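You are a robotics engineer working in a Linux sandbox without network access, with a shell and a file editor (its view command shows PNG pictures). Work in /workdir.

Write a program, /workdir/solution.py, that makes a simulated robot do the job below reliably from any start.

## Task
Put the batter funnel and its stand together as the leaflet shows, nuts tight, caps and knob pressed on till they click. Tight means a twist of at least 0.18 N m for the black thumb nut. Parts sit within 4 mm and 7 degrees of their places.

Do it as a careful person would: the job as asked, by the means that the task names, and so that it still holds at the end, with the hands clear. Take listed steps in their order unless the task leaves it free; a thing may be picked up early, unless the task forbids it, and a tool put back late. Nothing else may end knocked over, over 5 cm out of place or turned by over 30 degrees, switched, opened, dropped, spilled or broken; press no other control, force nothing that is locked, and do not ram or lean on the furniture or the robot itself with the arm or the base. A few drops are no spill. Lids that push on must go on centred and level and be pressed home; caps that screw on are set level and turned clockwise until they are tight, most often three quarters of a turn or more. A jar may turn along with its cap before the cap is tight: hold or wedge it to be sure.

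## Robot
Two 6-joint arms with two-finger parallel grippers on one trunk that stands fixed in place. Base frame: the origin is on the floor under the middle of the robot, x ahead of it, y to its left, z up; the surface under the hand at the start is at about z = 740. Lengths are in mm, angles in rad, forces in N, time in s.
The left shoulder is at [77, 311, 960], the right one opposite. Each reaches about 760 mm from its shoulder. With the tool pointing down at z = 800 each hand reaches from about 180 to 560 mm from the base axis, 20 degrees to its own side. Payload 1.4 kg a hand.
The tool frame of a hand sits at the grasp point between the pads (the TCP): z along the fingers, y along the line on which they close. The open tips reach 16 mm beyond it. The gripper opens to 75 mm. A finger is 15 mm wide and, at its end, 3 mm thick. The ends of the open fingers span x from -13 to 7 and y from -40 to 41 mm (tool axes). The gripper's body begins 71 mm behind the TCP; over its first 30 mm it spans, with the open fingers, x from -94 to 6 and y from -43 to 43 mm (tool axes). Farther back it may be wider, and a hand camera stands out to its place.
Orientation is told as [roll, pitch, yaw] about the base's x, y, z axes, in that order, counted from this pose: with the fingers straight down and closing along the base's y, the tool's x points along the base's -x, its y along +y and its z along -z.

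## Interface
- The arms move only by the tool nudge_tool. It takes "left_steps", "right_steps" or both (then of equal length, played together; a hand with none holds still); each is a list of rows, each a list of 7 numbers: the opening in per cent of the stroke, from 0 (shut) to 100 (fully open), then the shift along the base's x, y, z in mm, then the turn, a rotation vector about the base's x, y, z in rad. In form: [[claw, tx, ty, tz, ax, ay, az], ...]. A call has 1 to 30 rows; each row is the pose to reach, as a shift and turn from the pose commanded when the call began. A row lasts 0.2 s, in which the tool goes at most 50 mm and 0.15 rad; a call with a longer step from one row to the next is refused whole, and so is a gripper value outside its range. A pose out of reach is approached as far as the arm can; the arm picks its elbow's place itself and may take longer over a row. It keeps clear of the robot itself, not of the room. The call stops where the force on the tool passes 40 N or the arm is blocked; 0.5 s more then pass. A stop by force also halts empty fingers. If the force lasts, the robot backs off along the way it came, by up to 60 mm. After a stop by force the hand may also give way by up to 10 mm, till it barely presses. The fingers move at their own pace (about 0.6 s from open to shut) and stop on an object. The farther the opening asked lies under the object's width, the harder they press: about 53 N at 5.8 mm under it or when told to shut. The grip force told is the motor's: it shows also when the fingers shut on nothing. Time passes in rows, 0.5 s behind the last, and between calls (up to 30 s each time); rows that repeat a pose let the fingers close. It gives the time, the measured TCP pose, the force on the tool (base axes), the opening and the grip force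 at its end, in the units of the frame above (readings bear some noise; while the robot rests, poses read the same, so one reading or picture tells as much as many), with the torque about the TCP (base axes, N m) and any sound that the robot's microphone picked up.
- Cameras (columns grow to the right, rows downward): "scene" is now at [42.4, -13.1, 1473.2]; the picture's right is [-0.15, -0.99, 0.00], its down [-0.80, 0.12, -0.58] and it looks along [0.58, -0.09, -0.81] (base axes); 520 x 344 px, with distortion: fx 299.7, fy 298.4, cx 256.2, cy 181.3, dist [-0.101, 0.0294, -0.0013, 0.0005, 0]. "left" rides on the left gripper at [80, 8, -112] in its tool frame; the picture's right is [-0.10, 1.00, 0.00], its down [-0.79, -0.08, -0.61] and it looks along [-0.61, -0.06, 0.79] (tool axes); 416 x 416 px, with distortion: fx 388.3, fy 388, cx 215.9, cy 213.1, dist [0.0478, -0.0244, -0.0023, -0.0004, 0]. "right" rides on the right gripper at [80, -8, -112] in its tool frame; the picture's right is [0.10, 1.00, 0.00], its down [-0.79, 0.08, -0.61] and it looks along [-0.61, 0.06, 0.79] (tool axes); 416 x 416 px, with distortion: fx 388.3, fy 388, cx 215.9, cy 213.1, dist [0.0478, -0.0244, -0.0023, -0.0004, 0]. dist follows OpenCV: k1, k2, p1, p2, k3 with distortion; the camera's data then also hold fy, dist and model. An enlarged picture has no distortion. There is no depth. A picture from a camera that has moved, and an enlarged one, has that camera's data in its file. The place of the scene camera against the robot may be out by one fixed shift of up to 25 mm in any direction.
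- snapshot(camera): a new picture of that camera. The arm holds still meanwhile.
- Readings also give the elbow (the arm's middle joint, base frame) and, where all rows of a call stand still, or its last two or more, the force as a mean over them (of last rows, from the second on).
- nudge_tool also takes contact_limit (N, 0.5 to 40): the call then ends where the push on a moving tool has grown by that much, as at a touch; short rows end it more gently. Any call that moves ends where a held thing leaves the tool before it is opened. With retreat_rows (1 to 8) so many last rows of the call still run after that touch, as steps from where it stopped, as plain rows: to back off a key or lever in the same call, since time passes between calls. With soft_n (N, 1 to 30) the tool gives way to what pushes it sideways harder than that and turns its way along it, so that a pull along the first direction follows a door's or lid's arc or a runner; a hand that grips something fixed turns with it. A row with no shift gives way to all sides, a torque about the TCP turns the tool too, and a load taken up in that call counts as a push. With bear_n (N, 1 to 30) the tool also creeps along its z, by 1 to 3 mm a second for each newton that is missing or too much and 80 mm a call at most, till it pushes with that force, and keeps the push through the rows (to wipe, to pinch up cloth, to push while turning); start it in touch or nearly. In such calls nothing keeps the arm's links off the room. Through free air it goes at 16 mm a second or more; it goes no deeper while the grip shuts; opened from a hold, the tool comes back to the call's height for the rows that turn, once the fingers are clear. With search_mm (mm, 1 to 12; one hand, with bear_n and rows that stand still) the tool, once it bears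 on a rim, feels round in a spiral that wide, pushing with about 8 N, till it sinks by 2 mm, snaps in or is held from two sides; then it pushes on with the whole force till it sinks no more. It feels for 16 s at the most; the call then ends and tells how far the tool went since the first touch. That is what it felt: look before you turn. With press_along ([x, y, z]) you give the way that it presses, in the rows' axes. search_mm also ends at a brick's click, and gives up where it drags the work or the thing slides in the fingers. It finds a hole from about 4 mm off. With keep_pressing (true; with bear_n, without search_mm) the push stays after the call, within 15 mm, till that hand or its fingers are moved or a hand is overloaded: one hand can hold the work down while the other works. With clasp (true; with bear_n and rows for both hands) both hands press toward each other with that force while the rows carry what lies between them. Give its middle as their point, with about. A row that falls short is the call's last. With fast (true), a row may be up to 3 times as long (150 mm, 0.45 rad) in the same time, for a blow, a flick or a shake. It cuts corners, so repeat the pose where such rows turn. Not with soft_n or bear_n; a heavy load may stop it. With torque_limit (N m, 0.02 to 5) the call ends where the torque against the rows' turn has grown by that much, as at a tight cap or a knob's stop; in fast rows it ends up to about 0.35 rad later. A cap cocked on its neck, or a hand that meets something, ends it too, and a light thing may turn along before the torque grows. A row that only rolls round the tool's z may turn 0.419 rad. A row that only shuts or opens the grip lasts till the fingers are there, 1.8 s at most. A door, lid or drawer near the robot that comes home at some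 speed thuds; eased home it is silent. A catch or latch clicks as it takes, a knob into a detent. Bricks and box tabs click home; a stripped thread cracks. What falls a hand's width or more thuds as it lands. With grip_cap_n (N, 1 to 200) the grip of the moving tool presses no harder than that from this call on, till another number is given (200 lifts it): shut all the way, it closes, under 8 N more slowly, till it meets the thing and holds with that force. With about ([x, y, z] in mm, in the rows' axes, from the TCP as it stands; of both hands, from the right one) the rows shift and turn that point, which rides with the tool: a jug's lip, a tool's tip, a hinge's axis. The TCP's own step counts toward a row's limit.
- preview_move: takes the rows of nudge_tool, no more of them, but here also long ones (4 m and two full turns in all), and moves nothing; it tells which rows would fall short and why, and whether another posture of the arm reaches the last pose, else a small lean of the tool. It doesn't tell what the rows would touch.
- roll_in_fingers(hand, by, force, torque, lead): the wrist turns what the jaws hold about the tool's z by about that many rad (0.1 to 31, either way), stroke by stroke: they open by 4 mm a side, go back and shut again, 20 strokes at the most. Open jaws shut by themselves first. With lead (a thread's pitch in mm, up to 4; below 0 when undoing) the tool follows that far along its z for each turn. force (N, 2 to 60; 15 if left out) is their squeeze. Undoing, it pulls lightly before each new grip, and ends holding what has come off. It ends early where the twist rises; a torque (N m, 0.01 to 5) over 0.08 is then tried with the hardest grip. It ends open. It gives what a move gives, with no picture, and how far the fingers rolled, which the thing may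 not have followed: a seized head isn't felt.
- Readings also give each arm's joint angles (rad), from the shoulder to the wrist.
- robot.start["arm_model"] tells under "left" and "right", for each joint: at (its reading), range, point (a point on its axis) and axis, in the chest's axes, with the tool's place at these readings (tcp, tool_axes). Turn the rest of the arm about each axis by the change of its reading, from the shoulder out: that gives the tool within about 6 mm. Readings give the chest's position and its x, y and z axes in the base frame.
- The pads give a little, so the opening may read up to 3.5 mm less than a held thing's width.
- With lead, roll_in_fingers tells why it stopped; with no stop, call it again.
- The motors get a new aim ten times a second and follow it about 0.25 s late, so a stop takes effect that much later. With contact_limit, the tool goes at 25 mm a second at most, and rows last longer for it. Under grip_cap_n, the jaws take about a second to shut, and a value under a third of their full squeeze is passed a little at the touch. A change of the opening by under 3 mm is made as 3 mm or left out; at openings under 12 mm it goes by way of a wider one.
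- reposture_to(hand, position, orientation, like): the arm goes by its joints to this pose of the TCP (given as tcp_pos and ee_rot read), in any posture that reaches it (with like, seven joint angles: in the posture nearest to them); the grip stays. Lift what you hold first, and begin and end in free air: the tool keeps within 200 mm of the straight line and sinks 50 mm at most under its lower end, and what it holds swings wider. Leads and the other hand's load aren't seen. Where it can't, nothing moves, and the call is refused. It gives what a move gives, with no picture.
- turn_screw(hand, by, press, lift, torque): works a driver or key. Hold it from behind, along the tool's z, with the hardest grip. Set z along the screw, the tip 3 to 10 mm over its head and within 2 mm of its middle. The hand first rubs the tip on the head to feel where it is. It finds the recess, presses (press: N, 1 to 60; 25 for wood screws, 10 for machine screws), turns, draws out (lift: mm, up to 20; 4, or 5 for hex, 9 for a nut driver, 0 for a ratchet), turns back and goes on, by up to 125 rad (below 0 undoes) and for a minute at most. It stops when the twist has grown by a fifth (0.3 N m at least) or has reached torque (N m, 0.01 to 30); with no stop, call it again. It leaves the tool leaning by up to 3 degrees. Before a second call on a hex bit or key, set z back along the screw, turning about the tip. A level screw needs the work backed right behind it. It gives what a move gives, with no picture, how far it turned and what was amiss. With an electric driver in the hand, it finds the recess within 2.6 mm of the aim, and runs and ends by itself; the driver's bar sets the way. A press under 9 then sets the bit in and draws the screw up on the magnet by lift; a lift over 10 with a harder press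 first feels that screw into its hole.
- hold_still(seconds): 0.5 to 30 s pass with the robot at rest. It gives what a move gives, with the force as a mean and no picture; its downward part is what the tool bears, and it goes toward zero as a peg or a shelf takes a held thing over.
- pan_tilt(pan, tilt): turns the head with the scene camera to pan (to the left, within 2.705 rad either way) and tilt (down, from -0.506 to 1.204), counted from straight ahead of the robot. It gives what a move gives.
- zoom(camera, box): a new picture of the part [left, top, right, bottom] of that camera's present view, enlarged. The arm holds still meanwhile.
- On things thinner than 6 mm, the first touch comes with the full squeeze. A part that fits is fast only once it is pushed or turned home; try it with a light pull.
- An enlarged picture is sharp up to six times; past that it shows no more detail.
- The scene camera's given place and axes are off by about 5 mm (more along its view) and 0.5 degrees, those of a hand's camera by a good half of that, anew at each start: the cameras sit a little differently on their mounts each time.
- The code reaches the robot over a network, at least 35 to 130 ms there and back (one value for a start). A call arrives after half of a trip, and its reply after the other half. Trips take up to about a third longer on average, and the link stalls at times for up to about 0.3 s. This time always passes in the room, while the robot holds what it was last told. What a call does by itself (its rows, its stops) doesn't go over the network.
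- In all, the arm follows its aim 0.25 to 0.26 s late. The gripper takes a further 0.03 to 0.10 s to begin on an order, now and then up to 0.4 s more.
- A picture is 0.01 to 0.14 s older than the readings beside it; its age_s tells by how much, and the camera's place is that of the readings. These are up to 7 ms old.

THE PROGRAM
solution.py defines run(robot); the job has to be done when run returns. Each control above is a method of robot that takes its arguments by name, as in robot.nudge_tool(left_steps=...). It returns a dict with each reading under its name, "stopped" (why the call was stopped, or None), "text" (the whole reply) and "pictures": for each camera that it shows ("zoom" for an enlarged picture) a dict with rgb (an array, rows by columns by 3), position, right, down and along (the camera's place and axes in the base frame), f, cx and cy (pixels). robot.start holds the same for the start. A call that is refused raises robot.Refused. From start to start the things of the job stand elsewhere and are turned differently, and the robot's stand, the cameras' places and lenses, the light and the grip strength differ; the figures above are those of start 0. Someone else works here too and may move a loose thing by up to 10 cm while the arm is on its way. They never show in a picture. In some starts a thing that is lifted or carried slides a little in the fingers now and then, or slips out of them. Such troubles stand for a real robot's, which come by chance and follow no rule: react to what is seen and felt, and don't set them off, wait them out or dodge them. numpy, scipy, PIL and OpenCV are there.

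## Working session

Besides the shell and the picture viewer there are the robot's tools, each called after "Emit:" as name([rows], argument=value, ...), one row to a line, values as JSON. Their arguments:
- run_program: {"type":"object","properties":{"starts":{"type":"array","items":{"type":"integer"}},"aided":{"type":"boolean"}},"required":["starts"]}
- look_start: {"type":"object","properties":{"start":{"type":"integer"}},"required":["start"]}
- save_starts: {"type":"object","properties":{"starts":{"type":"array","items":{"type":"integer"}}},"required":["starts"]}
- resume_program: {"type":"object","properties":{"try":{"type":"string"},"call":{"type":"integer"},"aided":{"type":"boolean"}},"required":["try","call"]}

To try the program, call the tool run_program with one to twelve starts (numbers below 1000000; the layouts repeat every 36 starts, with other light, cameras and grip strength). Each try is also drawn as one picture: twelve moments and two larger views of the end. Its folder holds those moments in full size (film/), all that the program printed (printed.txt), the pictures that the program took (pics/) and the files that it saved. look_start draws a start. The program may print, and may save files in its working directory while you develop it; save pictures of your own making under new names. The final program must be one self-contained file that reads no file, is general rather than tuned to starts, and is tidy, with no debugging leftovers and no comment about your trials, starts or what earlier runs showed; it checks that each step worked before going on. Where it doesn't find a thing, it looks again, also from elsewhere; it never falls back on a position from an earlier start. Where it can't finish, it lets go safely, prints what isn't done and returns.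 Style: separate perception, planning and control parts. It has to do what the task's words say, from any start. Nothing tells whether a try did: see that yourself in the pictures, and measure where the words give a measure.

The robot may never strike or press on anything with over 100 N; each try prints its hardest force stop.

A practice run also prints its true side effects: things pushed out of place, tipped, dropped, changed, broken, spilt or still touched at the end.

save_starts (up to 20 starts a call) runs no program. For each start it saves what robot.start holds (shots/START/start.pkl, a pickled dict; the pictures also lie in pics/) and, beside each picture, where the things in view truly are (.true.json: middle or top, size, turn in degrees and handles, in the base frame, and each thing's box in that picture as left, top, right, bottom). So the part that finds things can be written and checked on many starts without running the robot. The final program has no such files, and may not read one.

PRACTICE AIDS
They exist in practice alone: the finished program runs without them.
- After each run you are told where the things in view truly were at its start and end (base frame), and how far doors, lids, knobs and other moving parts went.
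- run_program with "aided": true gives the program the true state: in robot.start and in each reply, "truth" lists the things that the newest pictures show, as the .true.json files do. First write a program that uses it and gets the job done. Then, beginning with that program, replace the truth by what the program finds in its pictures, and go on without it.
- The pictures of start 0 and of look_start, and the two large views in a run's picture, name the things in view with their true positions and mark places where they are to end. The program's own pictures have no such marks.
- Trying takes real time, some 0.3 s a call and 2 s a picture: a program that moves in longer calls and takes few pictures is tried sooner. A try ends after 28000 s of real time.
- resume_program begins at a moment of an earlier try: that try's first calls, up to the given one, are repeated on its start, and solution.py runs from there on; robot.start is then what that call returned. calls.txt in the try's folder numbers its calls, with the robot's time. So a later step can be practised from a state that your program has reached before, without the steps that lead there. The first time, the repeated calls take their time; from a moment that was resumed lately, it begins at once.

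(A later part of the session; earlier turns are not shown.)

```bash
cd /workdir && ls && wc -l src/*.py && cat src/j_job.py
```

```text
build.py
dev
lg.sh
lk.py
lk2.py
lk3.py
mont.py
pics
runs
shots
show_truth.py
sol.sh
solution.py
src
start0
stats_truth.py
   251 src/a_geometry.py
   265 src/b_shapes.py
    90 src/c_kinematics.py
   170 src/d_belief.py
   253 src/e_matching.py
   354 src/f_finding.py
   257 src/g_scene.py
   381 src/h_planning.py
   300 src/i_control.py
   664 src/j_job.py
  2985 total
# ======================================================================================
# Control: getting the bearings and finding the parts
# ======================================================================================

PARKED = {"left": np.array([0.75, 0.0, 1.62, 1.23, 0, 0]), "right": np.array([-0.75, 0.0, 1.62, 1.23, 0, 0])}


class Scout:
    """Moves the arms about by free ways, and takes the cameras to where there is something to learn."""

    def __init__(self, robot):
        self.rig = Rig(robot)
        self.scene = Scene(self.rig)

    def room(self, hand, wider=0.0, others_way=(), opened=False):
        """What the hand has to keep clear of, the other arm among it, now and at the poses of its way."""
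        other = self.rig.other(hand)
        q = np.array([other.tool.q, *(other.tool.joints_for(T) for T in others_way)])
        centres, radii = arm_balls(other.tool, q[joint_room(q) > -0.5], other.balls())
        balls = hand_balls(round(FULL_OPENING)) if opened else hand.balls()
        return Room(hand.tool, balls + [0, 0, 0, wider], [*self.scene.obstacles(), self.scene.clutter()],
                    (np.vstack(centres), np.tile(radii, len(centres))))

    def try_to_go(self, hand, q, wider=0.0, opening=None):
        """Go to these joint angles if there is a free way. Fingers that are to open further do so only there."""
        corners = self.room(hand, wider).route(q)
        if corners is None:
            return False
        opening = hand.opening if opening is None else opening
        hand.opening = min(hand.opening, opening)
        hand.travel_through(corners)
        if opening > hand.opening:
            hand.open(opening)
        return True

    def park(self, *hands):
        for hand in (*hands, *hands):
            if np.abs(hand.tool.q - PARKED[hand.side]).max() > 0.1:
                self.try_to_go(hand, PARKED[hand.side])

    def find_way(self, hand, q, then=(), opening=None):
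        """As try_to_go, but the other arm makes room for these joint angles and for the poses that follow."""
        if not joint_room(q) > 0:
            return False
        room, ahead = self.room(hand), np.nan_to_num([q, *(hand.tool.joints_for(T) for T in then)])
        apart = gaps_between(*arm_balls(hand.tool, ahead, room.balls), *room.other).min() > 35
        if apart and self.try_to_go(hand, q, opening=opening):
            return True
        self.park(self.rig.other(hand))
        return self.try_to_go(hand, q, opening=opening)

    def go(self, hand, T, then=(), opening=None):
        if not self.find_way(hand, hand.tool.joints_for(T), then, opening):
            raise Trouble(f"the {hand.side} arm has no free way")

    def prepare(self):
        """Find the board, the parts and the errors of cameras and arms."""
        rig, scene = self.rig, self.scene
        for hand in rig.hands:
            tips = Body(rig.belief, OPEN_FINGERTIPS, np.eye(4), FIXED, hand.tool)
            hand.travel_through([PARKED[hand.side]])
            scene.look(hand, [tips]).accept(0.35)
        if not any(self.find_plate(pan, tilt) for pan, tilt in ((0.0, 1.1), (0.2, 1.0), (-0.2, 1.0), (0.0, 1.2))):
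            raise Trouble("the board with the foot plate isn't in sight")
        scene.survey()
        for hand in rig.hands:
            self.calibrate(hand)
        self.explore(KINDS.values())

    def find_plate(self, pan, tilt):
        rig, scene = self.rig, self.scene
        board = find_board(rig.turn_head(pan, tilt))
        if board is None:
            return False
        rig.base.reset(inverse(board), spread([15, 15, 3], [0.002, 0.002, 0.03]))
        return all(scene.look(rig, [scene.plate, scene.board], points).accept()
                   for points in (None, apply(scene.plate.T, PLATE.corners)))

    def calibrate(self, hand):
        """Learn the arm's errors from views of the plate in varied postures."""
        tools, q = camera_poses(hand.tool, hand.camera.value, self.scene.plate.T[:3, 3], (300, 380, 460), (-0.2, 0.2, 0.6))
        self.park(self.rig.other(hand))
        q = q[(self.room(hand, 25).gaps(q) > 20) & (np.abs(q[:, 5]) < 1.6) & (tools[:, 2, 3] > 880)]
        seen = []
        for _ in range(9):
            if len(q) and len(seen) < 5:
                goal = q[cdist(q, seen).min(1).argmax() if seen else np.abs(q[:, 4:]).sum(1).argmin()]
                if self.try_to_go(hand, goal, 25.0 if len(seen) < 2 else 5.0) and self.scene.look(hand, [self.scene.plate]).accept(0.5):
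                    seen.append(goal)
                q = q[np.abs(q - goal).max(1) > 0.2]
        if len(seen) < 3:
            raise Trouble(f"the {hand.side} camera doesn't find the plate")

    def peer(self, points, bodies, favourite=None):
        """Bring a hand's camera to where it sees these points past the bodies. Returns that hand, or None."""
        views = [(worth + 0.1 * (hand is favourite), hand, q) for hand in self.rig.hands
                 for worth, q in open_views(hand, self.room(hand, opened=True), points, bodies)]
        for _, hand, q in sorted(views, key=lambda view: -view[0])[:3]:
            self.park(self.rig.other(hand))
            if self.try_to_go(hand, q, opening=FULL_OPENING):
                return hand
        return None

    def explore(self, kinds):
        """While parts of these kinds are missing, look for them with the hands' cameras."""
        scene = self.scene
        hints = [spot for _, kind, spot in sorted(scene.hints, key=lambda hint: -hint[0]) if kind in kinds and scene.missing(kind)]
        sweep = [np.array([x, y, BOARD_Z]) for x in (-190, 190, 0) for y in (-90, 90, 270, 450, -270, -450)]
        seen = []
        for focus in hints[:3] + sweep:
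            if any(map(scene.missing, kinds)) and all(np.linalg.norm(focus - other) > 50 for other in seen):
                seen.append(focus)
                hand = self.peer(focus + [(x, y, 3) for x in (-15, 15) for y in (-70, 0, 70)], scene.obstacles())
                if hand is not None:
                    scene.scan(hand, [zoom_box(hand.view(), focus, 120)])

    def study(self, part, favourite=None):
        """Check from the best side how a loose part and its neighbours lie. Returns whether a camera got there."""
        scene = self.scene
        hand = self.peer(part.points, scene.obstacles(part), favourite)
        for other in scene.known() if hand else []:
            near = other.state == "loose" and np.linalg.norm(other.middle - part.middle) < 60
            if other is part or near and scene.in_sight(other, hand.camera.T[:3, 3]):
                scene.inspect(hand, other)
        return hand is not None

    def search(self, kinds):
        self.park(*self.rig.hands)
        self.scene.survey()
        self.explore(kinds)

    def find(self, kind):
        """The loose parts of a kind. The large parts have to be known too, as they stand in the way."""
        scene = self.scene
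        scene.recheck([part for part in scene.known() if part.state == "loose" and (part.kind is kind or part.kind.large)])
        wanted = [k for k in KINDS.values() if k.large or k is kind]
        if any(map(scene.missing, wanted)):
            self.search(wanted)
        if not scene.loose(kind):
            raise Trouble("it is nowhere to be seen")
        return scene.loose(kind)


# ======================================================================================
# Control: taking parts up and setting them down
# ======================================================================================


class Porter(Scout):
    """Takes parts up, if need be by way of stopovers on the board, till a hand holds them as their place needs."""

    def reach(self, hand, part, grips, T, bodies=None, **options):
        return Reach(hand.tool, part.kind, grips, T, self.scene.floors, bodies or self.scene.obstacles(part), **options)

    def ways(self, parts, place, grips, with_stopovers, caution):
        """For each part: the cost of the best way to the place, its first move and the stopover where that ends."""
        awkward = np.where((grips.pitch > -0.4) & (grips.pitch < 1.7), 1.5 * np.abs(grips.pitch - place.pitch), np.inf)

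        def stop(part, T, leeway=0.0, **options):
            reaches = [self.reach(hand, part, grips, T, caution=caution, **options) for hand in self.rig.hands]
            return Stop(reaches, T, leeway)

        goal = stop(parts[0], self.scene.target(place), lift=place.clear, extra=awkward, firm=place.finish == "click")
        stopovers = [stop(parts[0], *rest) for rest in resting_places(self.scene, parts[0])] if with_stopovers else []
        for part in parts:
            start = stop(part, part.T, extra=2.0 * part.failed_grips(grips))
            cost, hand, tool, first = cheapest_way(start, stopovers, goal, grips.row)
            if hand is not None:
                yield cost, part, self.rig.hands[hand], tool, None if first is goal else first

    def plan(self, parts, place):
        """The part to take, the hand and the tool's pose for it, and where to rest it if it can't go straight home."""
        for with_stopovers, spare, caution in LEVELS_OF_CARE:
            grips = grips_for(parts[0].kind, spare)
            ways = list(self.ways(parts, place, grips, with_stopovers, caution))
            if ways:
                cost, part, hand, tool, stopover = min(ways, key=lambda way: way[0])
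                trace('plan', part.kind.name, hand.side, cost, np.degrees(np.arccos(-tool[2, 2])).round(), spare, caution, stopover is None, part.middle, np.degrees(np.arccos(part.T[2, 2].clip(-1, 1))).round())  #DEV
                hand.get_ready(grips)
                return part, hand, tool, [(stopover.T, stopover.leeway)] if stopover else []
        return None

    def plan_rescue(self, parts):
        """The like for getting a small part out of a tight spot with any grip, and resting it where there is room."""
        for part in [part for part in parts if not part.kind.large]:
            for grips in [grips_for(part.kind, 7.0), *(slanted_grips(part.kind, slant) for slant in SLANTS)]:
                reaches = [self.reach(hand, part, grips, part.T, extra=2.0 * part.failed_grips(grips), caution=0.7)
                           for hand in self.rig.hands]
                options = [(reach.best(), reach.least.min(), hand) for reach, hand in zip(reaches, self.rig.hands)]
                tool, _, hand = min(options, key=lambda option: option[1])
                if tool is not None:
                    trace('plan rescue', part.kind.name, hand.side, grips.opening, np.degrees(np.arccos(-tool[2, 2])).round(), part.middle)  #DEV
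                    hand.get_ready(grips)
                    return part, hand, tool, [rest for rest in resting_places(self.scene, part) if rest[0][2, 2] > 0.9]
        raise Trouble("no hand can bring it to its place")

    def will_be_barred(self, part):
        """Whether the stand, built up to where this part comes in, will leave no good grip on it."""
        bodies = self.scene.obstacles_to_come(part)
        return all(self.reach(hand, part, grips_for(part.kind, spare), part.T, bodies, caution=1.2).best() is None
                   for spare in (14.0, 7.0) for hand in self.rig.hands)

    def candidates(self, place):
        """The loose parts that can fill a place. One that lies askew at the place has to be taken first."""
        parts = self.find(KINDS[place.kind])
        return [part for part in parts if np.linalg.norm(self.scene.error(part, place)[:3]) < 20] or parts

    def fetch(self, place):
        """Get a part for this place into a hand, and return that hand."""
        for _ in range(8):
            parts = self.candidates(place)
            plan = self.plan(parts, place)
            if plan is None:
                for part in parts:
                    self.study(part)
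                parts = self.candidates(place)
                plan = self.plan(parts, place) or self.plan_rescue(parts)
            part, hand, tool, rests = plan
            if self.pick(hand, part, tool):
                if not rests:
                    return hand
                self.set_down(hand, rests)
        raise Trouble("it can't be taken as its place needs")

    def approach(self, hand, tool):
        self.go(hand, way_out(tool)[-1], [tool], hand.span)

    def pick(self, hand, part, tool):
        """Look at the part from close by and take it. Returns False if it lies otherwise than was planned for."""
        kind, planned, grip = part.kind, part.T, inverse(part.T) @ tool
        hidden = not kind.large and not self.scene.in_sight(part, apply(way_out(tool)[-1], hand.camera.value[:3, 3]))
        studied = hidden and self.study(part, hand)
        if not studied:
            self.approach(hand, tool)
            self.scene.inspect(hand, part)
        if part.state != "loose":
            raise Trouble("it isn't where it was seen")
        T = kind.aligned(part.T, planned)
        check = self.reach(hand, part, grips_like(grip, hand.span), T, caution=0.3).is_free(0, 0)
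        if not check or angle_between(T[:3, 2], planned[:3, 2]) > 0.25 or np.linalg.norm((T @ grip - tool)[:3, 3]) > 15:
            return False
        if studied:
            self.approach(hand, T @ grip)
        hand.slide(way_out(T @ grip)[3:0:-1])
        hand.steer(way_out(T @ grip)[1], PAD, 25, 1.2)
        fit = self.scene.look(hand, [part], part.corners, 8, part.play([4, 4, 0.5], 0.02))
        if not fit.accept(0.3) and fit.length > 25:
            self.back_off(hand)
            raise Trouble("it has gone from between the fingers")
        tool = roomiest(kind.aligned(part.T, T) @ grip, hand.span, self.scene.obstacles())
        hand.steer(moved(tool, 10 * EZ), PAD, 25, 1.2)
        hand.slide([moved(tool, 2 * EZ)], 5, free=False)
        hand.steer(tool, PAD, 25, 1.0, 2)
        if np.linalg.norm(hand.offset(tool, PAD)[:3]) > 6:
            part.tried.append(grip)
            hand.relax()
            self.back_off(hand)
            raise Trouble("the fingers don't get round it")
        hand.shut(kind.squeeze)
        trace('grip', hand.width, self.rig.reply[hand.side + '_gripper_force'])  #DEV
        hand.load, hand.grip, part.state = part, grip, "held"
        part.hand_over(hand.tool, part.play(1.0, 0.03, about=apply(inverse(part.T) @ tool, PAD)))
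        part.value = moved(part.value, -apply(inverse(hand.T) @ tool, PAD)[1] * EY)
        if not hand.holds:
            part.tried.append(grip)
            self.let_go(hand)
            raise Trouble("the fingers missed it")
        hand.slide([moved(hand.T, 32 * EZ)])
< truncated lines 298-400 >
...d the part over its place and measure it there. Returns the cameras that watch it."""
        part, scene = hand.load, self.scene
        if np.linalg.norm(scene.error(part, place)[:2]) < 12 and scene.error(part, place)[2] < place.clear:
            hand.slide([moved(hand.T, (place.clear - scene.error(part, place)[2]) * EZ)])
        grips, low = grips_like(inverse(part.value), hand.span), place.stop + 1.5
        tool = self.reach(hand, part, grips, moved(scene.target(place), low * EZ), lift=place.clear - low, caution=0.3,
                          firm=place.finish == "click").best()
        if tool is None:
            part.tried.append(hand.grip)
            self.set_down(hand)
            raise Trouble("this grip doesn't reach its place")
        self.go(hand, moved(tool, (place.clear - low) * EZ), [tool])
        if part.T[2, 2] < 0:
            part.reset(part.T @ part.kind.symmetries[-1], FIXED, hand.tool)
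        eyes = self.watch(hand, part, place, way_out(tool)[::2])
        if not self.sight_load(hand, eyes, place, 1.0):
            raise Trouble("it can't be made out in the fingers")
        return eyes

    def over(self, part, place, height, aside=(0, 0)):
        """The tool's pose that has the held part this high over its place."""
        return moved(self.scene.target(place, part), [*aside, height]) @ inverse(part.value)

    def insert(self, hand, place, eyes):
        """Lower the held part until it is engaged and goes no further."""
        part, depth = hand.load, min(place.entry - place.stop, 6.0)
        for aside in ASIDE:
            hand.slide([self.over(part, place, place.entry + 8)], free=False)
            hand.steer(self.over(part, place, place.entry + 6), apply(part.value, place.tip), place.lever, 1.2, 3)
            self.sight_load(hand, eyes, place, 0.3)
            hand.steer(self.over(part, place, place.entry + 2.5, aside), apply(part.value, place.tip), place.lever, 0.6)
            hand.slide([self.over(part, place, place.entry - depth - 2, aside)], 2.5, free=False)
            trace('entered', self.scene.error(part, place))  #DEV
            if self.scene.error(part, place)[2] < place.entry - depth / 2:
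                for push in (2, 5, 8):
                    hand.slide([self.over(part, place, place.stop - push)], 6, free=False)
                    self.sight_load(hand, eyes, place, 0.4)
                    trace('down', self.scene.error(part, place), self.rig.reply[hand.side + '_wrist_force'])  #DEV
                    if self.rig.clicked or self.scene.error(part, place)[2] < place.stop + 2:
                        return
        hand.slide([self.over(part, place, place.clear)], free=False)
        raise Trouble("it doesn't go in")

    def pressing_pose(self, part):
        """The hand, its pose and its point for pressing with shut fingertips on a part's top."""
        top, options = apply(part.T, part.shape.high * EZ), []
        heading, pitch = (a.ravel() for a in np.meshgrid(np.arange(18) * np.pi / 9, np.arange(0.1, 1.1, 0.1)))
        R, tip = tool_axes(heading, pitch), np.array([FINGER_BACK - 1, 0, 16])
        tools = pose(R, top - R @ tip)
        for hand in self.rig.hands:
            q = hand.tool.rough_joints_for(way_out(tools)[[0, -1]])
            room = Room(hand.tool, hand_balls(0), self.scene.obstacles(part))
            options += [(strain(q[:, k], 0.1).mean() + softness(q[0, k]) / 2, hand, tools[k])
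                        for k in np.flatnonzero(joint_room(q).min(0) > 0.1) if room.gaps(q[:, k]).min() > 5]
        if not options:
            raise Trouble("no hand has room to press on it")
        return *min(options, key=lambda option: option[0])[1:], tip

    def click(self, place):
        """If the part hasn't clicked yet, press on its top with shut fingertips, a little against its lean."""
        if self.rig.clicked:
            return
        part = self.scene.fitted[place.name]
        hand, tool, tip = self.pressing_pose(part)
        self.go(hand, way_out(tool)[-1], [tool], 30.0)
        eyes = self.watch(hand, part, place, [tool])
        for force, rocking in ((28, 0), (33, 3), (36, 5)):
            self.verify(eyes, part, place, place.stop, 0.35)
            top = apply(part.T, part.shape.high * EZ) - 20 * part.T[:3, 2] * [1, 1, 0]
            hand.shut(50)
            if hand.land(moved(tool, top - apply(tool, tip)), tip):
                hand.press(force, tip, rocking)
                trace('press', force, self.rig.clicked, self.rig.reply[hand.side + '_wrist_force'])  #DEV
            hand.slide([moved(hand.T, 8 * EZ)])
            hand.opening = 30.0
            self.back_off(hand)
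            if self.rig.clicked:
                return
        raise Trouble("it doesn't click")

    def turning_arc(self, part, place):
        """The hand that can turn a nut farthest in one stroke, and the tool's poses in it, told from the nut's place."""
        grips, home = turning_grips(part.kind), pose(p=self.scene.target(place)[:3, 3])
        reaches = [(hand, self.reach(hand, part, grips, home, lift=10.0)) for hand in self.rig.hands]
        options = [(hand, reach.arc(grip), pitch) for hand, reach in reaches for grip, pitch in enumerate(grips.pitch)]
        hand, arc, _ = max(options, key=lambda option: len(option[1]) - abs(option[2] - 0.7))
        if len(arc) < 4:
            raise Trouble("no hand has room to turn it")
        trace('arc', hand.side, len(arc), _)  #DEV
        hand.get_ready(grips)
        return hand, inverse(home) @ arc

    def stroke(self, hand, arc, firmly):
        """Grip the nut and turn it along the arc. Returns whether it resisted."""
        hand.steer(arc[0], PAD, 25, 1.2, 3, heights=0.7)
        hand.shut(50 if firmly else 18)
        if not hand.holds:
            raise Trouble("the fingers missed it")
        before, count = hand.torque[2], 9 if firmly else 2
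        path = [hand.tool.joints_for(moved(between(a, b, k / count), -1 * EZ))
                for a, b in zip(arc, arc[1:]) for k in range(1, count + 1)]
        stopped = hand.follow(path, False, expected="torque", torque_limit=0.25 if firmly else 0.12)
        resisted = stopped or hand.torque[2] - before > 0.26
        trace('stroke', firmly, len(arc), resisted, hand.torque[2] - before, hand.width, self.rig.reply[hand.side + '_wrist_force'])  #DEV
        hand.open(hand.span)
        return resisted

    def screw(self, place):
        """Turn a nut that sits on its stud, stroke by stroke, till it has twice withstood a firm twist."""
        part, scene = self.scene.fitted[place.name], self.scene
        hand, arc = self.turning_arc(part, place)

        def round_nut():
            return moved(arc, [*part.middle[:2], scene.target(place)[2, 3]])

        self.park(self.rig.other(hand))
        self.go(hand, way_out(round_nut()[0])[2], round_nut(), hand.span)
        resisted, tight = False, 0
        for count in range(60):
            firmly = resisted or count > 30 and count % 3 == 0
            first, steps = ((len(arc) - 4) // 2, 4) if firmly else (0, len(arc))
            here = (arc[:, :3, :3] * hand.T[:3, :3]).sum((1, 2)).argmax()
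            hand.slide(round_nut()[np.linspace(here, first, abs(here - first) + 1, dtype=int)], 30)
            scene.sway(place, 0.5)
            part.loosen(part.play([0.2, 0.2, 0.5], 0.003))
            self.sight([hand], part, place)
            resisted = self.stroke(hand, round_nut()[first:first + steps], firmly)
            tight = tight + 1 if resisted and firmly else 0
            part.value = moved(part.value, -np.clip(scene.error(part, place)[2], 0, steps / 24) * EZ)
            trace('nut', count, self.scene.error(part, place))  #DEV
            if tight == 2:
                self.back_off(hand)
                return self.verify([hand, self.rig], part, place, -1.5)
        raise Trouble("it doesn't get tight")

    def verify(self, eyes, part, place, height, lean=0.15):
        """Check that a part that has been let go sits at its place, at most so high. Returns its height there."""
        part.loosen(part.play(1.0, 0.02, about=place.tip))
        self.scene.sway(place, 0.5)
        if not self.sight(eyes, part, place, part.play(5.0, 0.15)):
            raise Gone("it isn't seen at its place")
        error = self.scene.error(part, place)
        trace('verify', place.name, error)  #DEV
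        if np.hypot(*error[:2]) > 3.5 + 8 * error[3] or error[2] + place.lever * error[3] > height + 3.5 or error[3] > lean:
            raise Trouble("it doesn't sit right")
        return error[2]

    def reconsider(self, place):
        """Look from two new sides at a part that was left at its place, and return how high it sits.

        If it lies askew or has gone, it no longer counts as fitted, and the height is infinite.
        """
        scene, part = self.scene, self.scene.fitted[place.name]
        self.park(*self.rig.hands)
        eyes = list(dict.fromkeys(self.watch(hand, part, place, [])[1] for hand in self.rig.hands))
        state = "missing"
        for start in (moved(scene.target(place, part), place.stop / 2 * EZ), part.T):
            if state == "missing":
                part.reset(start, part.play(1.5, 0.03, about=place.tip), scene.fitted[place.carrier])
                try:
                    return self.verify(eyes, part, place, place.stop + 1, 0.3 if place.finish == "click" else 0.15)
                except Trouble as trouble:
                    state = "missing" if isinstance(trouble, Gone) else "loose"
        scene.fitted.pop(place.name).state = state
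        return np.inf

    def seat(self, place):
        """Bring a part to its place and let it go there. One that has clicked on is never lifted again."""
        hand = next((hand for hand in self.rig.hands if hand.load), None)
        if hand is None:
            hand, self.rig.clicked = self.fetch(place), False
        part, eyes = hand.load, []
        if not self.rig.clicked:
            eyes = self.bring(hand, place)
            self.insert(hand, place, eyes)
        for force in (17, 26, 32):
            if place.finish == "click" and not self.rig.clicked:
                hand.press(force, apply(part.value, part.shape.middle))
                trace('press', force, self.rig.clicked, self.rig.reply[hand.side + '_wrist_force'])  #DEV
        self.let_go(hand, leave=False)
        self.scene.install(part, place)
        self.back_off(hand)
        if not self.rig.clicked:
            self.verify(eyes, part, place, place.stop)


# ======================================================================================
# The job
# ======================================================================================


ATTEMPTS = 12
# A fit or a plan that comes out empty is a setback like any other: the next attempt starts from new pictures.
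SETBACKS = (Trouble, IndexError, ValueError)


class Job(Fitter):
    def __init__(self, robot):
        super().__init__(robot)
        self.done = []

    def recover(self, keep_load):
        """After a trouble: find out what the hands still hold, and get them clear."""
        for hand in self.rig.hands:
            part = hand.load
            if part is None and hand.opening == 0:
                hand.open(hand.span)
            elif part is not None and not hand.holds:
                self.let_go(hand)
                part.state = "missing"
            elif part is not None and not keep_load:
                self.set_down(hand)

    def clear_site(self):
        """Have a close look at small parts in tight spots, and move them into the open while they can be got at."""
        scene, rounds = self.scene, dict.fromkeys(self.scene.parts, 0)
        while True:
            part = next((p for p in scene.known() if not p.kind.large and rounds[p] < 6 and self.will_be_barred(p)), None)
            if part is None:
                return
            rounds[part] += 1
            try:
                self.recover(keep_load=False)
                if rounds[part] % 3 == 1:
                    self.study(part)
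                elif part.state == "loose":
                    part, hand, tool, rests = self.plan_rescue([part])
                    if self.pick(hand, part, tool):
                        self.set_down(hand, rests)
            except SETBACKS as trouble:
                print(f"{part.kind.name}: {trouble}")
                trace('TROUBLE', part.kind.name, trouble)  #DEV
            if part.state == "missing":
                with suppress(*SETBACKS):
                    self.search([part.kind])

    def complete(self, place):
        """Fit a part, and try again after each trouble from where the work then stands."""
        self.rig.clicked = False
        for attempt in range(ATTEMPTS):
            try:
                self.recover(keep_load=attempt % 2 == 1 or self.rig.clicked)
                if place.name in self.scene.fitted and not self.rig.clicked:
                    self.reconsider(place)
                if place.name not in self.scene.fitted:
                    self.seat(place)
                if place.finish != "rest":
                    (self.click if place.finish == "click" else self.screw)(place)
                self.done.append(place)
                return
            except SETBACKS as trouble:
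                print(f"{place.name}: {trouble}")
                trace('TROUBLE', place.name, trouble)  #DEV
        raise Trouble(f"the {place.name} can't be fitted")

    def mend(self):
        """Put back the caps or the knob that were heard to pop off: those that are gone first, then the highest."""
        heights = {place: self.reconsider(place) for place in self.done if place.finish == "click"}
        popped, self.rig.popped = self.rig.popped, 0
        for place in sorted(heights, key=heights.get, reverse=True):
            self.rig.clicked = False
            if heights[place] == np.inf:
                self.done.remove(place)
                self.complete(place)
            elif popped > 0:
                with suppress(*SETBACKS):
                    self.click(place)
            popped -= self.rig.clicked
        if popped > 0 or self.rig.popped:
            raise Trouble("a cap has popped off and doesn't click on again")

    def finish(self):
        """Let go safely of what is still held, and take the hands away."""
        for hand in self.rig.hands:
            with suppress(*SETBACKS):
                self.recover(keep_load=False)
            with suppress(*SETBACKS):
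                self.park(hand)


def run(robot):
    job = Job(robot)
    try:
        job.prepare()
        job.clear_site()
        for place in PLACES:
            job.complete(place)
            if job.rig.popped:
                job.mend()
    except SETBACKS as trouble:
        print(f"Stopped: {trouble}. Not done: " + ", ".join(p.name for p in PLACES if p not in job.done))
    else:
        print("The funnel and its stand are put together.")
    job.finish()
```

```bash
cd /workdir && sed -n 295,402p src/j_job.py
```

```text
                trace('set down', kind.name, apply(rest, kind.shape.middle), np.degrees(np.arccos(rest[2, 2].clip(-1, 1))).round(), len(rests))  #DEV
                self.check_load(hand)
                self.lower_to_floor(hand, tool)
                self.let_go(hand)
                R = kind.aligned(rest, part.T)[:3, :3]
                part.lay(kind.centred(R, [*apply(rest, kind.shape.middle)[:2], BOARD_Z + kind.half_height(R)]), (3, 3, 1), 0.05)
                return
        raise Trouble("there is no room to set it down")

    def lower_to_floor(self, hand, tool):
        """Go down at about this pose till the load, or else a fingertip, touches."""
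        balls = hand.balls()
        X = apply(tool, balls[:, :3])
        tool = moved(tool, (self.scene.floor_at(X) - X[:, 2] + balls[:, 3] - 1).max() * EZ)
        hand.slide([moved(tool, 7 * EZ)])
        hand.steer(moved(tool, 4 * EZ), PAD, 25, 1.2, 3)
        hand.slide([moved(tool, -1.5 * EZ)], 2.5, free=False)

    def let_go(self, hand, leave=True):
        part = hand.load
        hand.relax()
        part.hand_over(None, FIXED)
        hand.load, part.state = None, "loose"
        hand.open(hand.span + max(hand.width - part.kind.width, 0))
        if leave:
            self.back_off(hand)

    def back_off(self, hand):
        hand.slide([T for T in way_out(hand.T)[2:] if joint_room(hand.tool.joints_for(T)) > 0])


# ======================================================================================
# Control: fitting the parts
# ======================================================================================

ASIDE = ((0, 0), (0, 0), (1.2, 0), (-0.6, 1), (-0.6, -1), (0, 0), (-1.8, 0), (0.9, 1.6), (0.9, -1.6))


class Fitter(Porter):
    """Brings a held part to its place, and presses or screws it home."""

    def watch(self, hand, part, place, way):
        """The cameras that are to watch: the hand's own, and the other hand's from the side or else the head's."""
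        helper = self.rig.other(hand)
        room, bodies = self.room(helper, others_way=way, opened=True), [part, self.scene.fitted[place.carrier]]
        for q in side_views(helper, room, hand.camera.T[:3, 3], apply(part.T, place.tip) - 6 * EZ, bodies, self.scene.blockers())[:3]:
            if self.try_to_go(helper, q, opening=FULL_OPENING):
                helper.tool.forget(0.7, 5.0)
                self.scene.look(helper, [self.scene.plate]).accept(0.5)
                return [hand, helper]
        self.park(helper)
        return [hand, self.rig]

    def sight(self, eyes, part, place, jolt=None):
        """Measure the part against what it is to meet. Returns whether it was seen."""
        scene, seen = self.scene, False
        mates = [scene.fitted[name] for name in (place.carrier, *place.guides)]
        for eye in eyes:
            points, margin = part.corners, 14
            if place.lever < 50:
                mouth = apply(scene.target(place), place.tip) + (place.entry - 12) * EZ
                points, margin = [part.T[:3, 3], part.T[:3, 3] + min(part.shape.high[2], 60) * EZ, mouth], part.shape.high[0] + 14
            fit = scene.look(eye, [part, *mates], points, margin, jolt)
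            seen |= (fit.score_of(part) > 0.4 or len(fit.hits.get(part, ())) < 12) and fit.accept(0.4) and fit.score_of(part) > 0.4
        return seen

    def sight_load(self, hand, eyes, place, slack):
        part = hand.load
        if not hand.holds:
            raise Trouble("it has slipped out of the fingers")
        part.loosen(part.slip(hand, slack))
        hand.tool.forget(0.8, 1.5)
        self.scene.sway(place, slack)
        return self.sight(eyes, part, place, part.slip(hand, 4.0))

    def bring(self, hand, place):
        """Hold the part over its place and measure it there. Returns the cameras that watch it."""
        part, scene = hand.load, self.scene
        if np.linalg.norm(scene.error(part, place)[:2]) < 12 and scene.error(part, place)[2] < place.clear:
            hand.slide([moved(hand.T, (place.clear - scene.error(part, place)[2]) * EZ)])
        grips, low = grips_like(inverse(part.value), hand.span), place.stop + 1.5
        tool = self.reach(hand, part, grips, moved(scene.target(place), low * EZ), lift=place.clear - low, caution=0.3,
                          firm=place.finish == "click").best()
        if tool is None:
            part.tried.append(hand.grip)
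            self.set_down(hand)
            raise Trouble("this grip doesn't reach its place")
        self.go(hand, moved(tool, (place.clear - low) * EZ), [tool])
        if part.T[2, 2] < 0:
            part.reset(part.T @ part.kind.symmetries[-1], FIXED, hand.tool)
        eyes = self.watch(hand, part, place, way_out(tool)[::2])
        if not self.sight_load(hand, eyes, place, 1.0):
            raise Trouble("it can't be made out in the fingers")
        return eyes

    def over(self, part, place, height, aside=(0, 0)):
        """The tool's pose that has the held part this high over its place."""
        return moved(self.scene.target(place, part), [*aside, height]) @ inverse(part.value)

    def insert(self, hand, place, eyes):
        """Lower the held part until it is engaged and goes no further."""
        part, depth = hand.load, min(place.entry - place.stop, 6.0)
        for aside in ASIDE:
            hand.slide([self.over(part, place, place.entry + 8)], free=False)
            hand.steer(self.over(part, place, place.entry + 6), apply(part.value, place.tip), place.lever, 1.2, 3)
            self.sight_load(hand, eyes, place, 0.3)
            hand.steer(self.over(part, place, place.entry + 2.5, aside), apply(part.value, place.tip), place.lever, 0.6)
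            hand.slide([self.over(part, place, place.entry - depth - 2, aside)], 2.5, free=False)
```

```bash
cd /workdir && cat src/g_scene.py
```

```text
# ======================================================================================
# Perception: the board and the parts on it
# ======================================================================================


def zoom_box(view, points, margin, least=70):
    """The part of a camera's view, of the view's own proportions, that shows these points with a margin (mm)."""
    points = np.atleast_2d(points)
    u = view.project(points)
    span = np.ptp(u, axis=0) + 2 * margin * view.scale_at(points.mean(0))
    size = view.size * np.clip((span / view.size).max(), least / view.size[0], 1)
    corner = np.clip((u.min(0) + u.max(0) - size) / 2, 0, view.size - size)
    return None if size[0] > 0.85 * view.size[0] else np.r_[corner, corner + size]


class Part(Body):
    """One part of the job: missing, loose, held or fitted."""

    def __init__(self, belief, kind):
        super().__init__(belief, kind.shape, np.eye(4), FIXED)
        self.kind, self.state, self.tried = kind, "missing", []

    @property
    def middle(self):
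        return apply(self.T, self.shape.middle)

    @property
    def corners(self):
        return apply(self.T, self.shape.corners)

    @property
    def points(self):
        """Points just inside the part's surface."""
        skin = self.shape.skin[::len(self.shape.skin) // 60 + 1]
        return apply(self.T, 0.8 * skin + 0.2 * self.shape.middle)

    def play(self, shift, turn, axes=np.eye(3), about=None):
        """The covariance of shifts and turns along these world axes, about a point of the part (else its middle)."""
        A = adjoint(pose(self.T[:3, :3].T @ axes, self.shape.middle if about is None else about))
        if self.kind.turns == 0:
            A[5] = 0
        return A @ spread(shift, turn) @ A.T

    def slip(self, hand, slack):
        """The covariance of a slide and a turn between a hand's pads."""
        return slack ** 2 * self.play([1.5, 0.3, 1.5], [0.012, 0.05, 0.012], hand.T[:3, :3], apply(inverse(self.value), PAD))

    def failed_grips(self, grips):
        """For each grip, how often it or another one at the same angle has failed on this part."""
        return sum(0.5 * (np.abs(grips.T - T)[:, :3, :size].max((1, 2)) < 0.1) for T in self.tried for size in (3, 3, 4))

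    def lay(self, T, shift, turn):
        """Believe that the part lies loose about here. On its side it may have rolled."""
        self.reset(T, FIXED)
        self.loosen(self.play(shift, turn) + self.play(0.0, [0, 0, 0.3 * np.hypot(*T[:2, 2])], T[:3, :3]))
        self.state = "loose"


class Scene:
    """Everything on the table, as far as it is known."""

    def __init__(self, rig):
        belief = rig.belief
        self.rig = rig
        self.plate = Body(belief, PLATE, pose(p=PLATE_Z * EZ), FIXED)
        self.board = Body(belief, BOARD, np.eye(4), spread([1.0, 1.0, 0.5], [0.0005, 0.0005, 0.002]))
        self.holders = Body(belief, HOLDERS, np.eye(4), spread([0.7, 0.7, 0.2], 0.0005), self.board)
        self.table, self.platform = Solid(TABLE), Solid(PLATFORM, rig.base)
        self.floors = [self.board, self.table, self.platform]
        self.furniture = [self.holders, Solid(LEAFLET), Solid(TOWEL)]
        self.parts = [Part(belief, KINDS[place.kind]) for place in PLACES]
        self.fitted = {"plate": self.plate}
        self.hints, self.refuted = [], []

    def known(self, but=None):
        return [p for p in self.parts if p.state != "missing" and p is not but]

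    def loose(self, kind):
        return [p for p in self.parts if p.state == "loose" and p.kind is kind]

    def things(self, but=None):
        return [self.plate, *self.furniture, *(p for p in self.known(but) if p.state != "held")]

    def obstacles(self, but=None):
        return self.floors + self.things(but)

    def blockers(self):
        return [self.board, self.plate, self.holders, self.platform, *self.known(), *self.rig.arms()]

    def coverings(self):
        return [self.platform, Solid(SOCKETS_AND_PEGS, self.plate), *self.furniture, *self.known(), *self.rig.arms()]

    def clutter(self):
        """The layer over the table in which unknown things may lie."""
        return Solid(TALL_CLUTTER if any(p.kind.large and p.state == "missing" for p in self.parts) else LOW_CLUTTER)

    def target(self, place, part=None):
        """The pose of a place; with a part, the one of its kind that lies nearest to the part's pose."""
        carrier = self.fitted[place.carrier].T
        T = pose((carrier if KINDS[place.kind].turns else self.plate.T)[:3, :3], apply(carrier, place.at))
        if place.guides == LEGS:
            off = np.array([apply(inverse(T) @ self.fitted[name].T, 150 * EZ)[:2] for name in LEGS]) - SOCKETS
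            turn = np.mean([x * dy - y * dx for (x, y), (dx, dy) in zip(SOCKETS, off - off.mean(0))]) / 76 ** 2
            T = T @ pose(turning(EZ, turn), [*off.mean(0), 0])
        return T if part is None else part.kind.aligned(T, part.T)

    def obstacles_to_come(self, part):
        """What will stand about when the last part of this one's kind is due: the stand so far, and the parts left."""
        poses, due = {"plate": self.plate.T}, max(k for k, place in enumerate(PLACES) if place.kind == part.kind.name)
        for place in PLACES[:due]:
            poses[place.name] = poses[place.carrier] @ pose(p=place.at)
        later = [KINDS[place.kind] for place in PLACES[due:]]
        return [*self.floors, self.plate, *self.furniture, *(p for p in self.known(part) if p.kind in later),
                *(Solid(KINDS[place.kind].shape, at=poses[place.name]) for place in PLACES[:due])]

    def error(self, part, place):
        """How far the part's tip is from its place along x, y and z, and by what angle the part is turned from it."""
        T = self.target(place, part)
        return np.r_[apply(part.T, place.tip) - apply(T, place.tip), np.linalg.norm(rotvec(part.T[:3, :3] @ T[:3, :3].T))]

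    def install(self, part, place):
        part.hand_over(self.fitted[place.carrier], FIXED)
        if self.rig.clicked:
            part.reset(self.target(place, part), spread(0.5, 0.01), self.fitted[place.carrier])
        part.state, self.fitted[place.name] = "fitted", part

    def sway(self, place, amount):
        """Allow for the play of the fitted parts that a place depends on."""
        for other in PLACES:
            if other.name in (place.carrier, *place.guides) or other.name == "carrier ring" and other.name in self.fitted:
                part = self.fitted[other.name]
                part.loosen(amount ** 2 * part.play(*other.sway, about=other.tip))
        self.plate.loosen(amount ** 2 * spread([0.3, 0.3, 0], [0, 0, 0.002]))

    def floor_at(self, X):
        """The height of the plate, board or table under these points."""
        local = apply(inverse(self.plate.T), X)[..., :2]
        on_plate = ((local > PLATE.low[:2]) & (local < PLATE.high[:2])).all(-1)
        on_board = (np.abs(np.asarray(X)[..., :2]) < BOARD_HALF).all(-1)
        return np.where(on_plate, PLATE_Z, np.where(on_board, BOARD_Z, TABLE_Z))

    def has_room(self, part, T):
        """Whether a part in this pose would be on the table, and stay out of the board, the plate and the other parts."""
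        skin = apply(T, part.shape.skin)
        if skin[:, 0].mean() < TABLE_EDGE - 5:
            return False
        near = [p for p in self.known(part) if np.linalg.norm(p.middle - skin.mean(0)) < (p.kind.size + part.kind.size) * 0.7]
        sunk = self.floor_at(skin + 2 * np.sign(skin)) - skin[:, 2] > 3
        return sunk.mean() < 0.06 and all((p.shape.distance(apply(inverse(p.T), skin)) < 0.5).mean() < 0.2 for p in near)

    def in_sight(self, part, eye):
        """Whether the other things leave most of a part to be seen from this point."""
        return unhidden(part.points, eye, self.obstacles(part)).mean() > 0.7

    def look(self, eye, bodies, points=None, margin=15.0, jolt=None):
        """Take a picture with a hand's camera or the head's, enlarged round the points, and fit the bodies to it.

        If the first body fits badly, it may have had a jolt: a twist with this covariance.
        """
        picture = eye.picture(None if points is None else zoom_box(eye.view(), points, margin))
        fit, belief = match(picture, bodies, self.blockers()), self.rig.belief
        if jolt is not None and fit.score_of(bodies[0]) < 0.7:
            before = belief.P.copy()
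            bodies[0].loosen(jolt)
            wider = match(picture, bodies, self.blockers())
            if wider.score_of(bodies[0]) > max(fit.score_of(bodies[0]) + 0.1, 0.45):
                trace('jolt', fit.score_of(bodies[0]), wider.score_of(bodies[0]))  #DEV
                fit = wider
            else:
                belief.P = before
        trace('look', picture, bodies, self.blockers(), fit)  #DEV
        return fit

    def examine(self, eye, parts, point, reach, guesses=()):
        """The best guess, from an enlarged picture, of how one of these missing parts lies near a point."""
        radius = 0.6 * max(part.kind.size for part in parts) + reach + 4
        picture = eye.picture(zoom_box(eye.view(), point, radius))
        canvas = Canvas(self, picture, eye.cast, parts[0].kind, point, radius)
        rated = [search.rate(guess, canvas) for search in [Search(self, eye, picture, part) for part in parts]
                 for guess in [*guesses, *(search.guesses(point, reach) if reach else [])]]
        for _ in range(0 if eye is self.rig or not reach else 2):
            leaning = sorted((g for g in rated if g.fitted is not None and g.turn[0] > 0.1), key=lambda g: -g.merit)
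            rated += [g.search.rate(Guess(g.fitted, g.shift, g.turn, g.odds), canvas) for g in leaning[:4]]
        trace('identify', picture, rated, canvas)  #DEV
        return max(rated, key=lambda guess: guess.merit, default=Guess(pose(p=point), 0, 0))

    def inspect(self, eye, part):
        """Find out from close by how a loose part lies. Returns whether it is there at all."""
        kind, point = part.kind, part.middle
        believed = Guess(part.T, (3, 3, 2.5), (0.03, 0.03, 0.05) if kind.large else (0.06, 0.06, 0.1), 1.04)
        part.state = "missing"
        best = self.examine(eye, [part], point, 0 if kind.large else 13, [believed])
        best.sure |= believed.sure
        if not best.adopt() and not kind.large:
            self.refuted.append((kind, point))
        return part.state == "loose"

    def in_holder(self, eye, part):
        """Look for a missing part in its holders, first upright and then leaning."""
        for lean, home in itertools.product((0.02, 0.06), part.kind.homes):
            poses = [pose(R, apply(self.holders.T, home)) for R in part.kind.orientations(0, 0.4)[:8]]
            guesses = [Guess(T, (75 * lean, 75 * lean, 0.8), (lean, lean, 0.15)) for T in poses if self.has_room(part, T)]
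            if guesses and part.state == "missing":
                self.examine(eye, [part], apply(poses[0], part.shape.middle), 0, guesses).adopt()

    def missing(self, kind):
        return next((p for p in self.parts if p.kind is kind and p.state == "missing"), None)

    def rivals(self, kind):
        """One missing part of this kind, and of each other kind that could be taken for it."""
        kinds = [k for k in KINDS.values() if k.colour == kind.colour and 0.7 < k.size / kind.size < 1.4]
        return list(filter(None, map(self.missing, [kind] if kind.large else kinds)))

    def try_spots(self, eye, kind, spots):
        """Examine the likeliest of these weighted spots for missing parts of a kind, and take the best guesses."""
        tried, guesses = [], []
        for _, spot in sorted(spots, key=lambda pair: -pair[0]):
            wanted = sum(p.kind is kind and p.state == "missing" for p in self.parts)
            enough = sum(g.sure and g.search.kind is kind for g in guesses) >= wanted and len(tried) > wanted
            if not enough and len(tried) < (4 if kind.large else 12) and all(
                    np.linalg.norm(spot - other) > min(kind.size / 2, 40) for other in tried):
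                tried.append(spot)
                guesses.append(self.examine(eye, self.rivals(kind), spot, 14 if kind.colour == "steel" else 0.3 * kind.size + 3))
        for guess, spot in sorted(zip(guesses, tried), key=lambda pair: -pair[0].merit):
            refuted = eye is self.rig and any(k is kind and np.linalg.norm(spot - at) < 20 for k, at in self.refuted)
            if refuted or not guess.adopt():
                self.hints.append((guess.merit, kind, spot))

    def scan(self, eye, boxes):
        """Look for the missing parts, the most striking first, in these parts of a camera's view."""
        pictures = [eye.picture(box) for box in boxes]
        for kind in sorted(KINDS.values(), key=lambda kind: (not kind.large, COLOURS.index(kind.colour), -kind.size)):
            for rest in kind.rests if kind.colour == "steel" else [None]:
                if self.missing(kind):
                    searches = [Search(self, eye, picture, self.missing(kind)) for picture in pictures]
                    self.try_spots(eye, kind, sum((s.outlines(rest) if rest else s.patches() for s in searches), []))

    def recheck(self, parts):
        """With the head's camera, check that the plate and these loose parts lie where they did."""
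        self.look(self.rig, [self.plate, self.board], apply(self.plate.T, PLATE.corners), 40, spread([25, 25, 0], [0, 0, 0.1])).accept()
        for part in parts:
            part.hand_over(None, part.play([1.0, 1.0, 0.2], [0.004, 0.004, 0.02]))
            fit = self.look(self.rig, [part], part.corners, jolt=part.play([3, 3, 0.2], 0.04) if part.kind.large else None)
            if fit.length > 1.5 * part.kind.size and not fit.accept(0.4):
                part.state = "missing"

    def survey(self):
        """With the head's camera, check the loose parts and look for the missing ones."""
        rig, view = self.rig, self.rig.view()
        self.hints = []
        self.recheck([p for p in self.parts if p.state == "loose"])
        for part in self.parts:
            if part.state == "missing":
                self.in_holder(rig, part)
        middles = [(x, y, BOARD_Z) for x in (-125, 30, 185) for y in np.linspace(-470, 470, 5)]
        if any(part.state == "missing" for part in self.parts):
            self.scan(rig, [zoom_box(view, middle, 100) for middle in middles])
```

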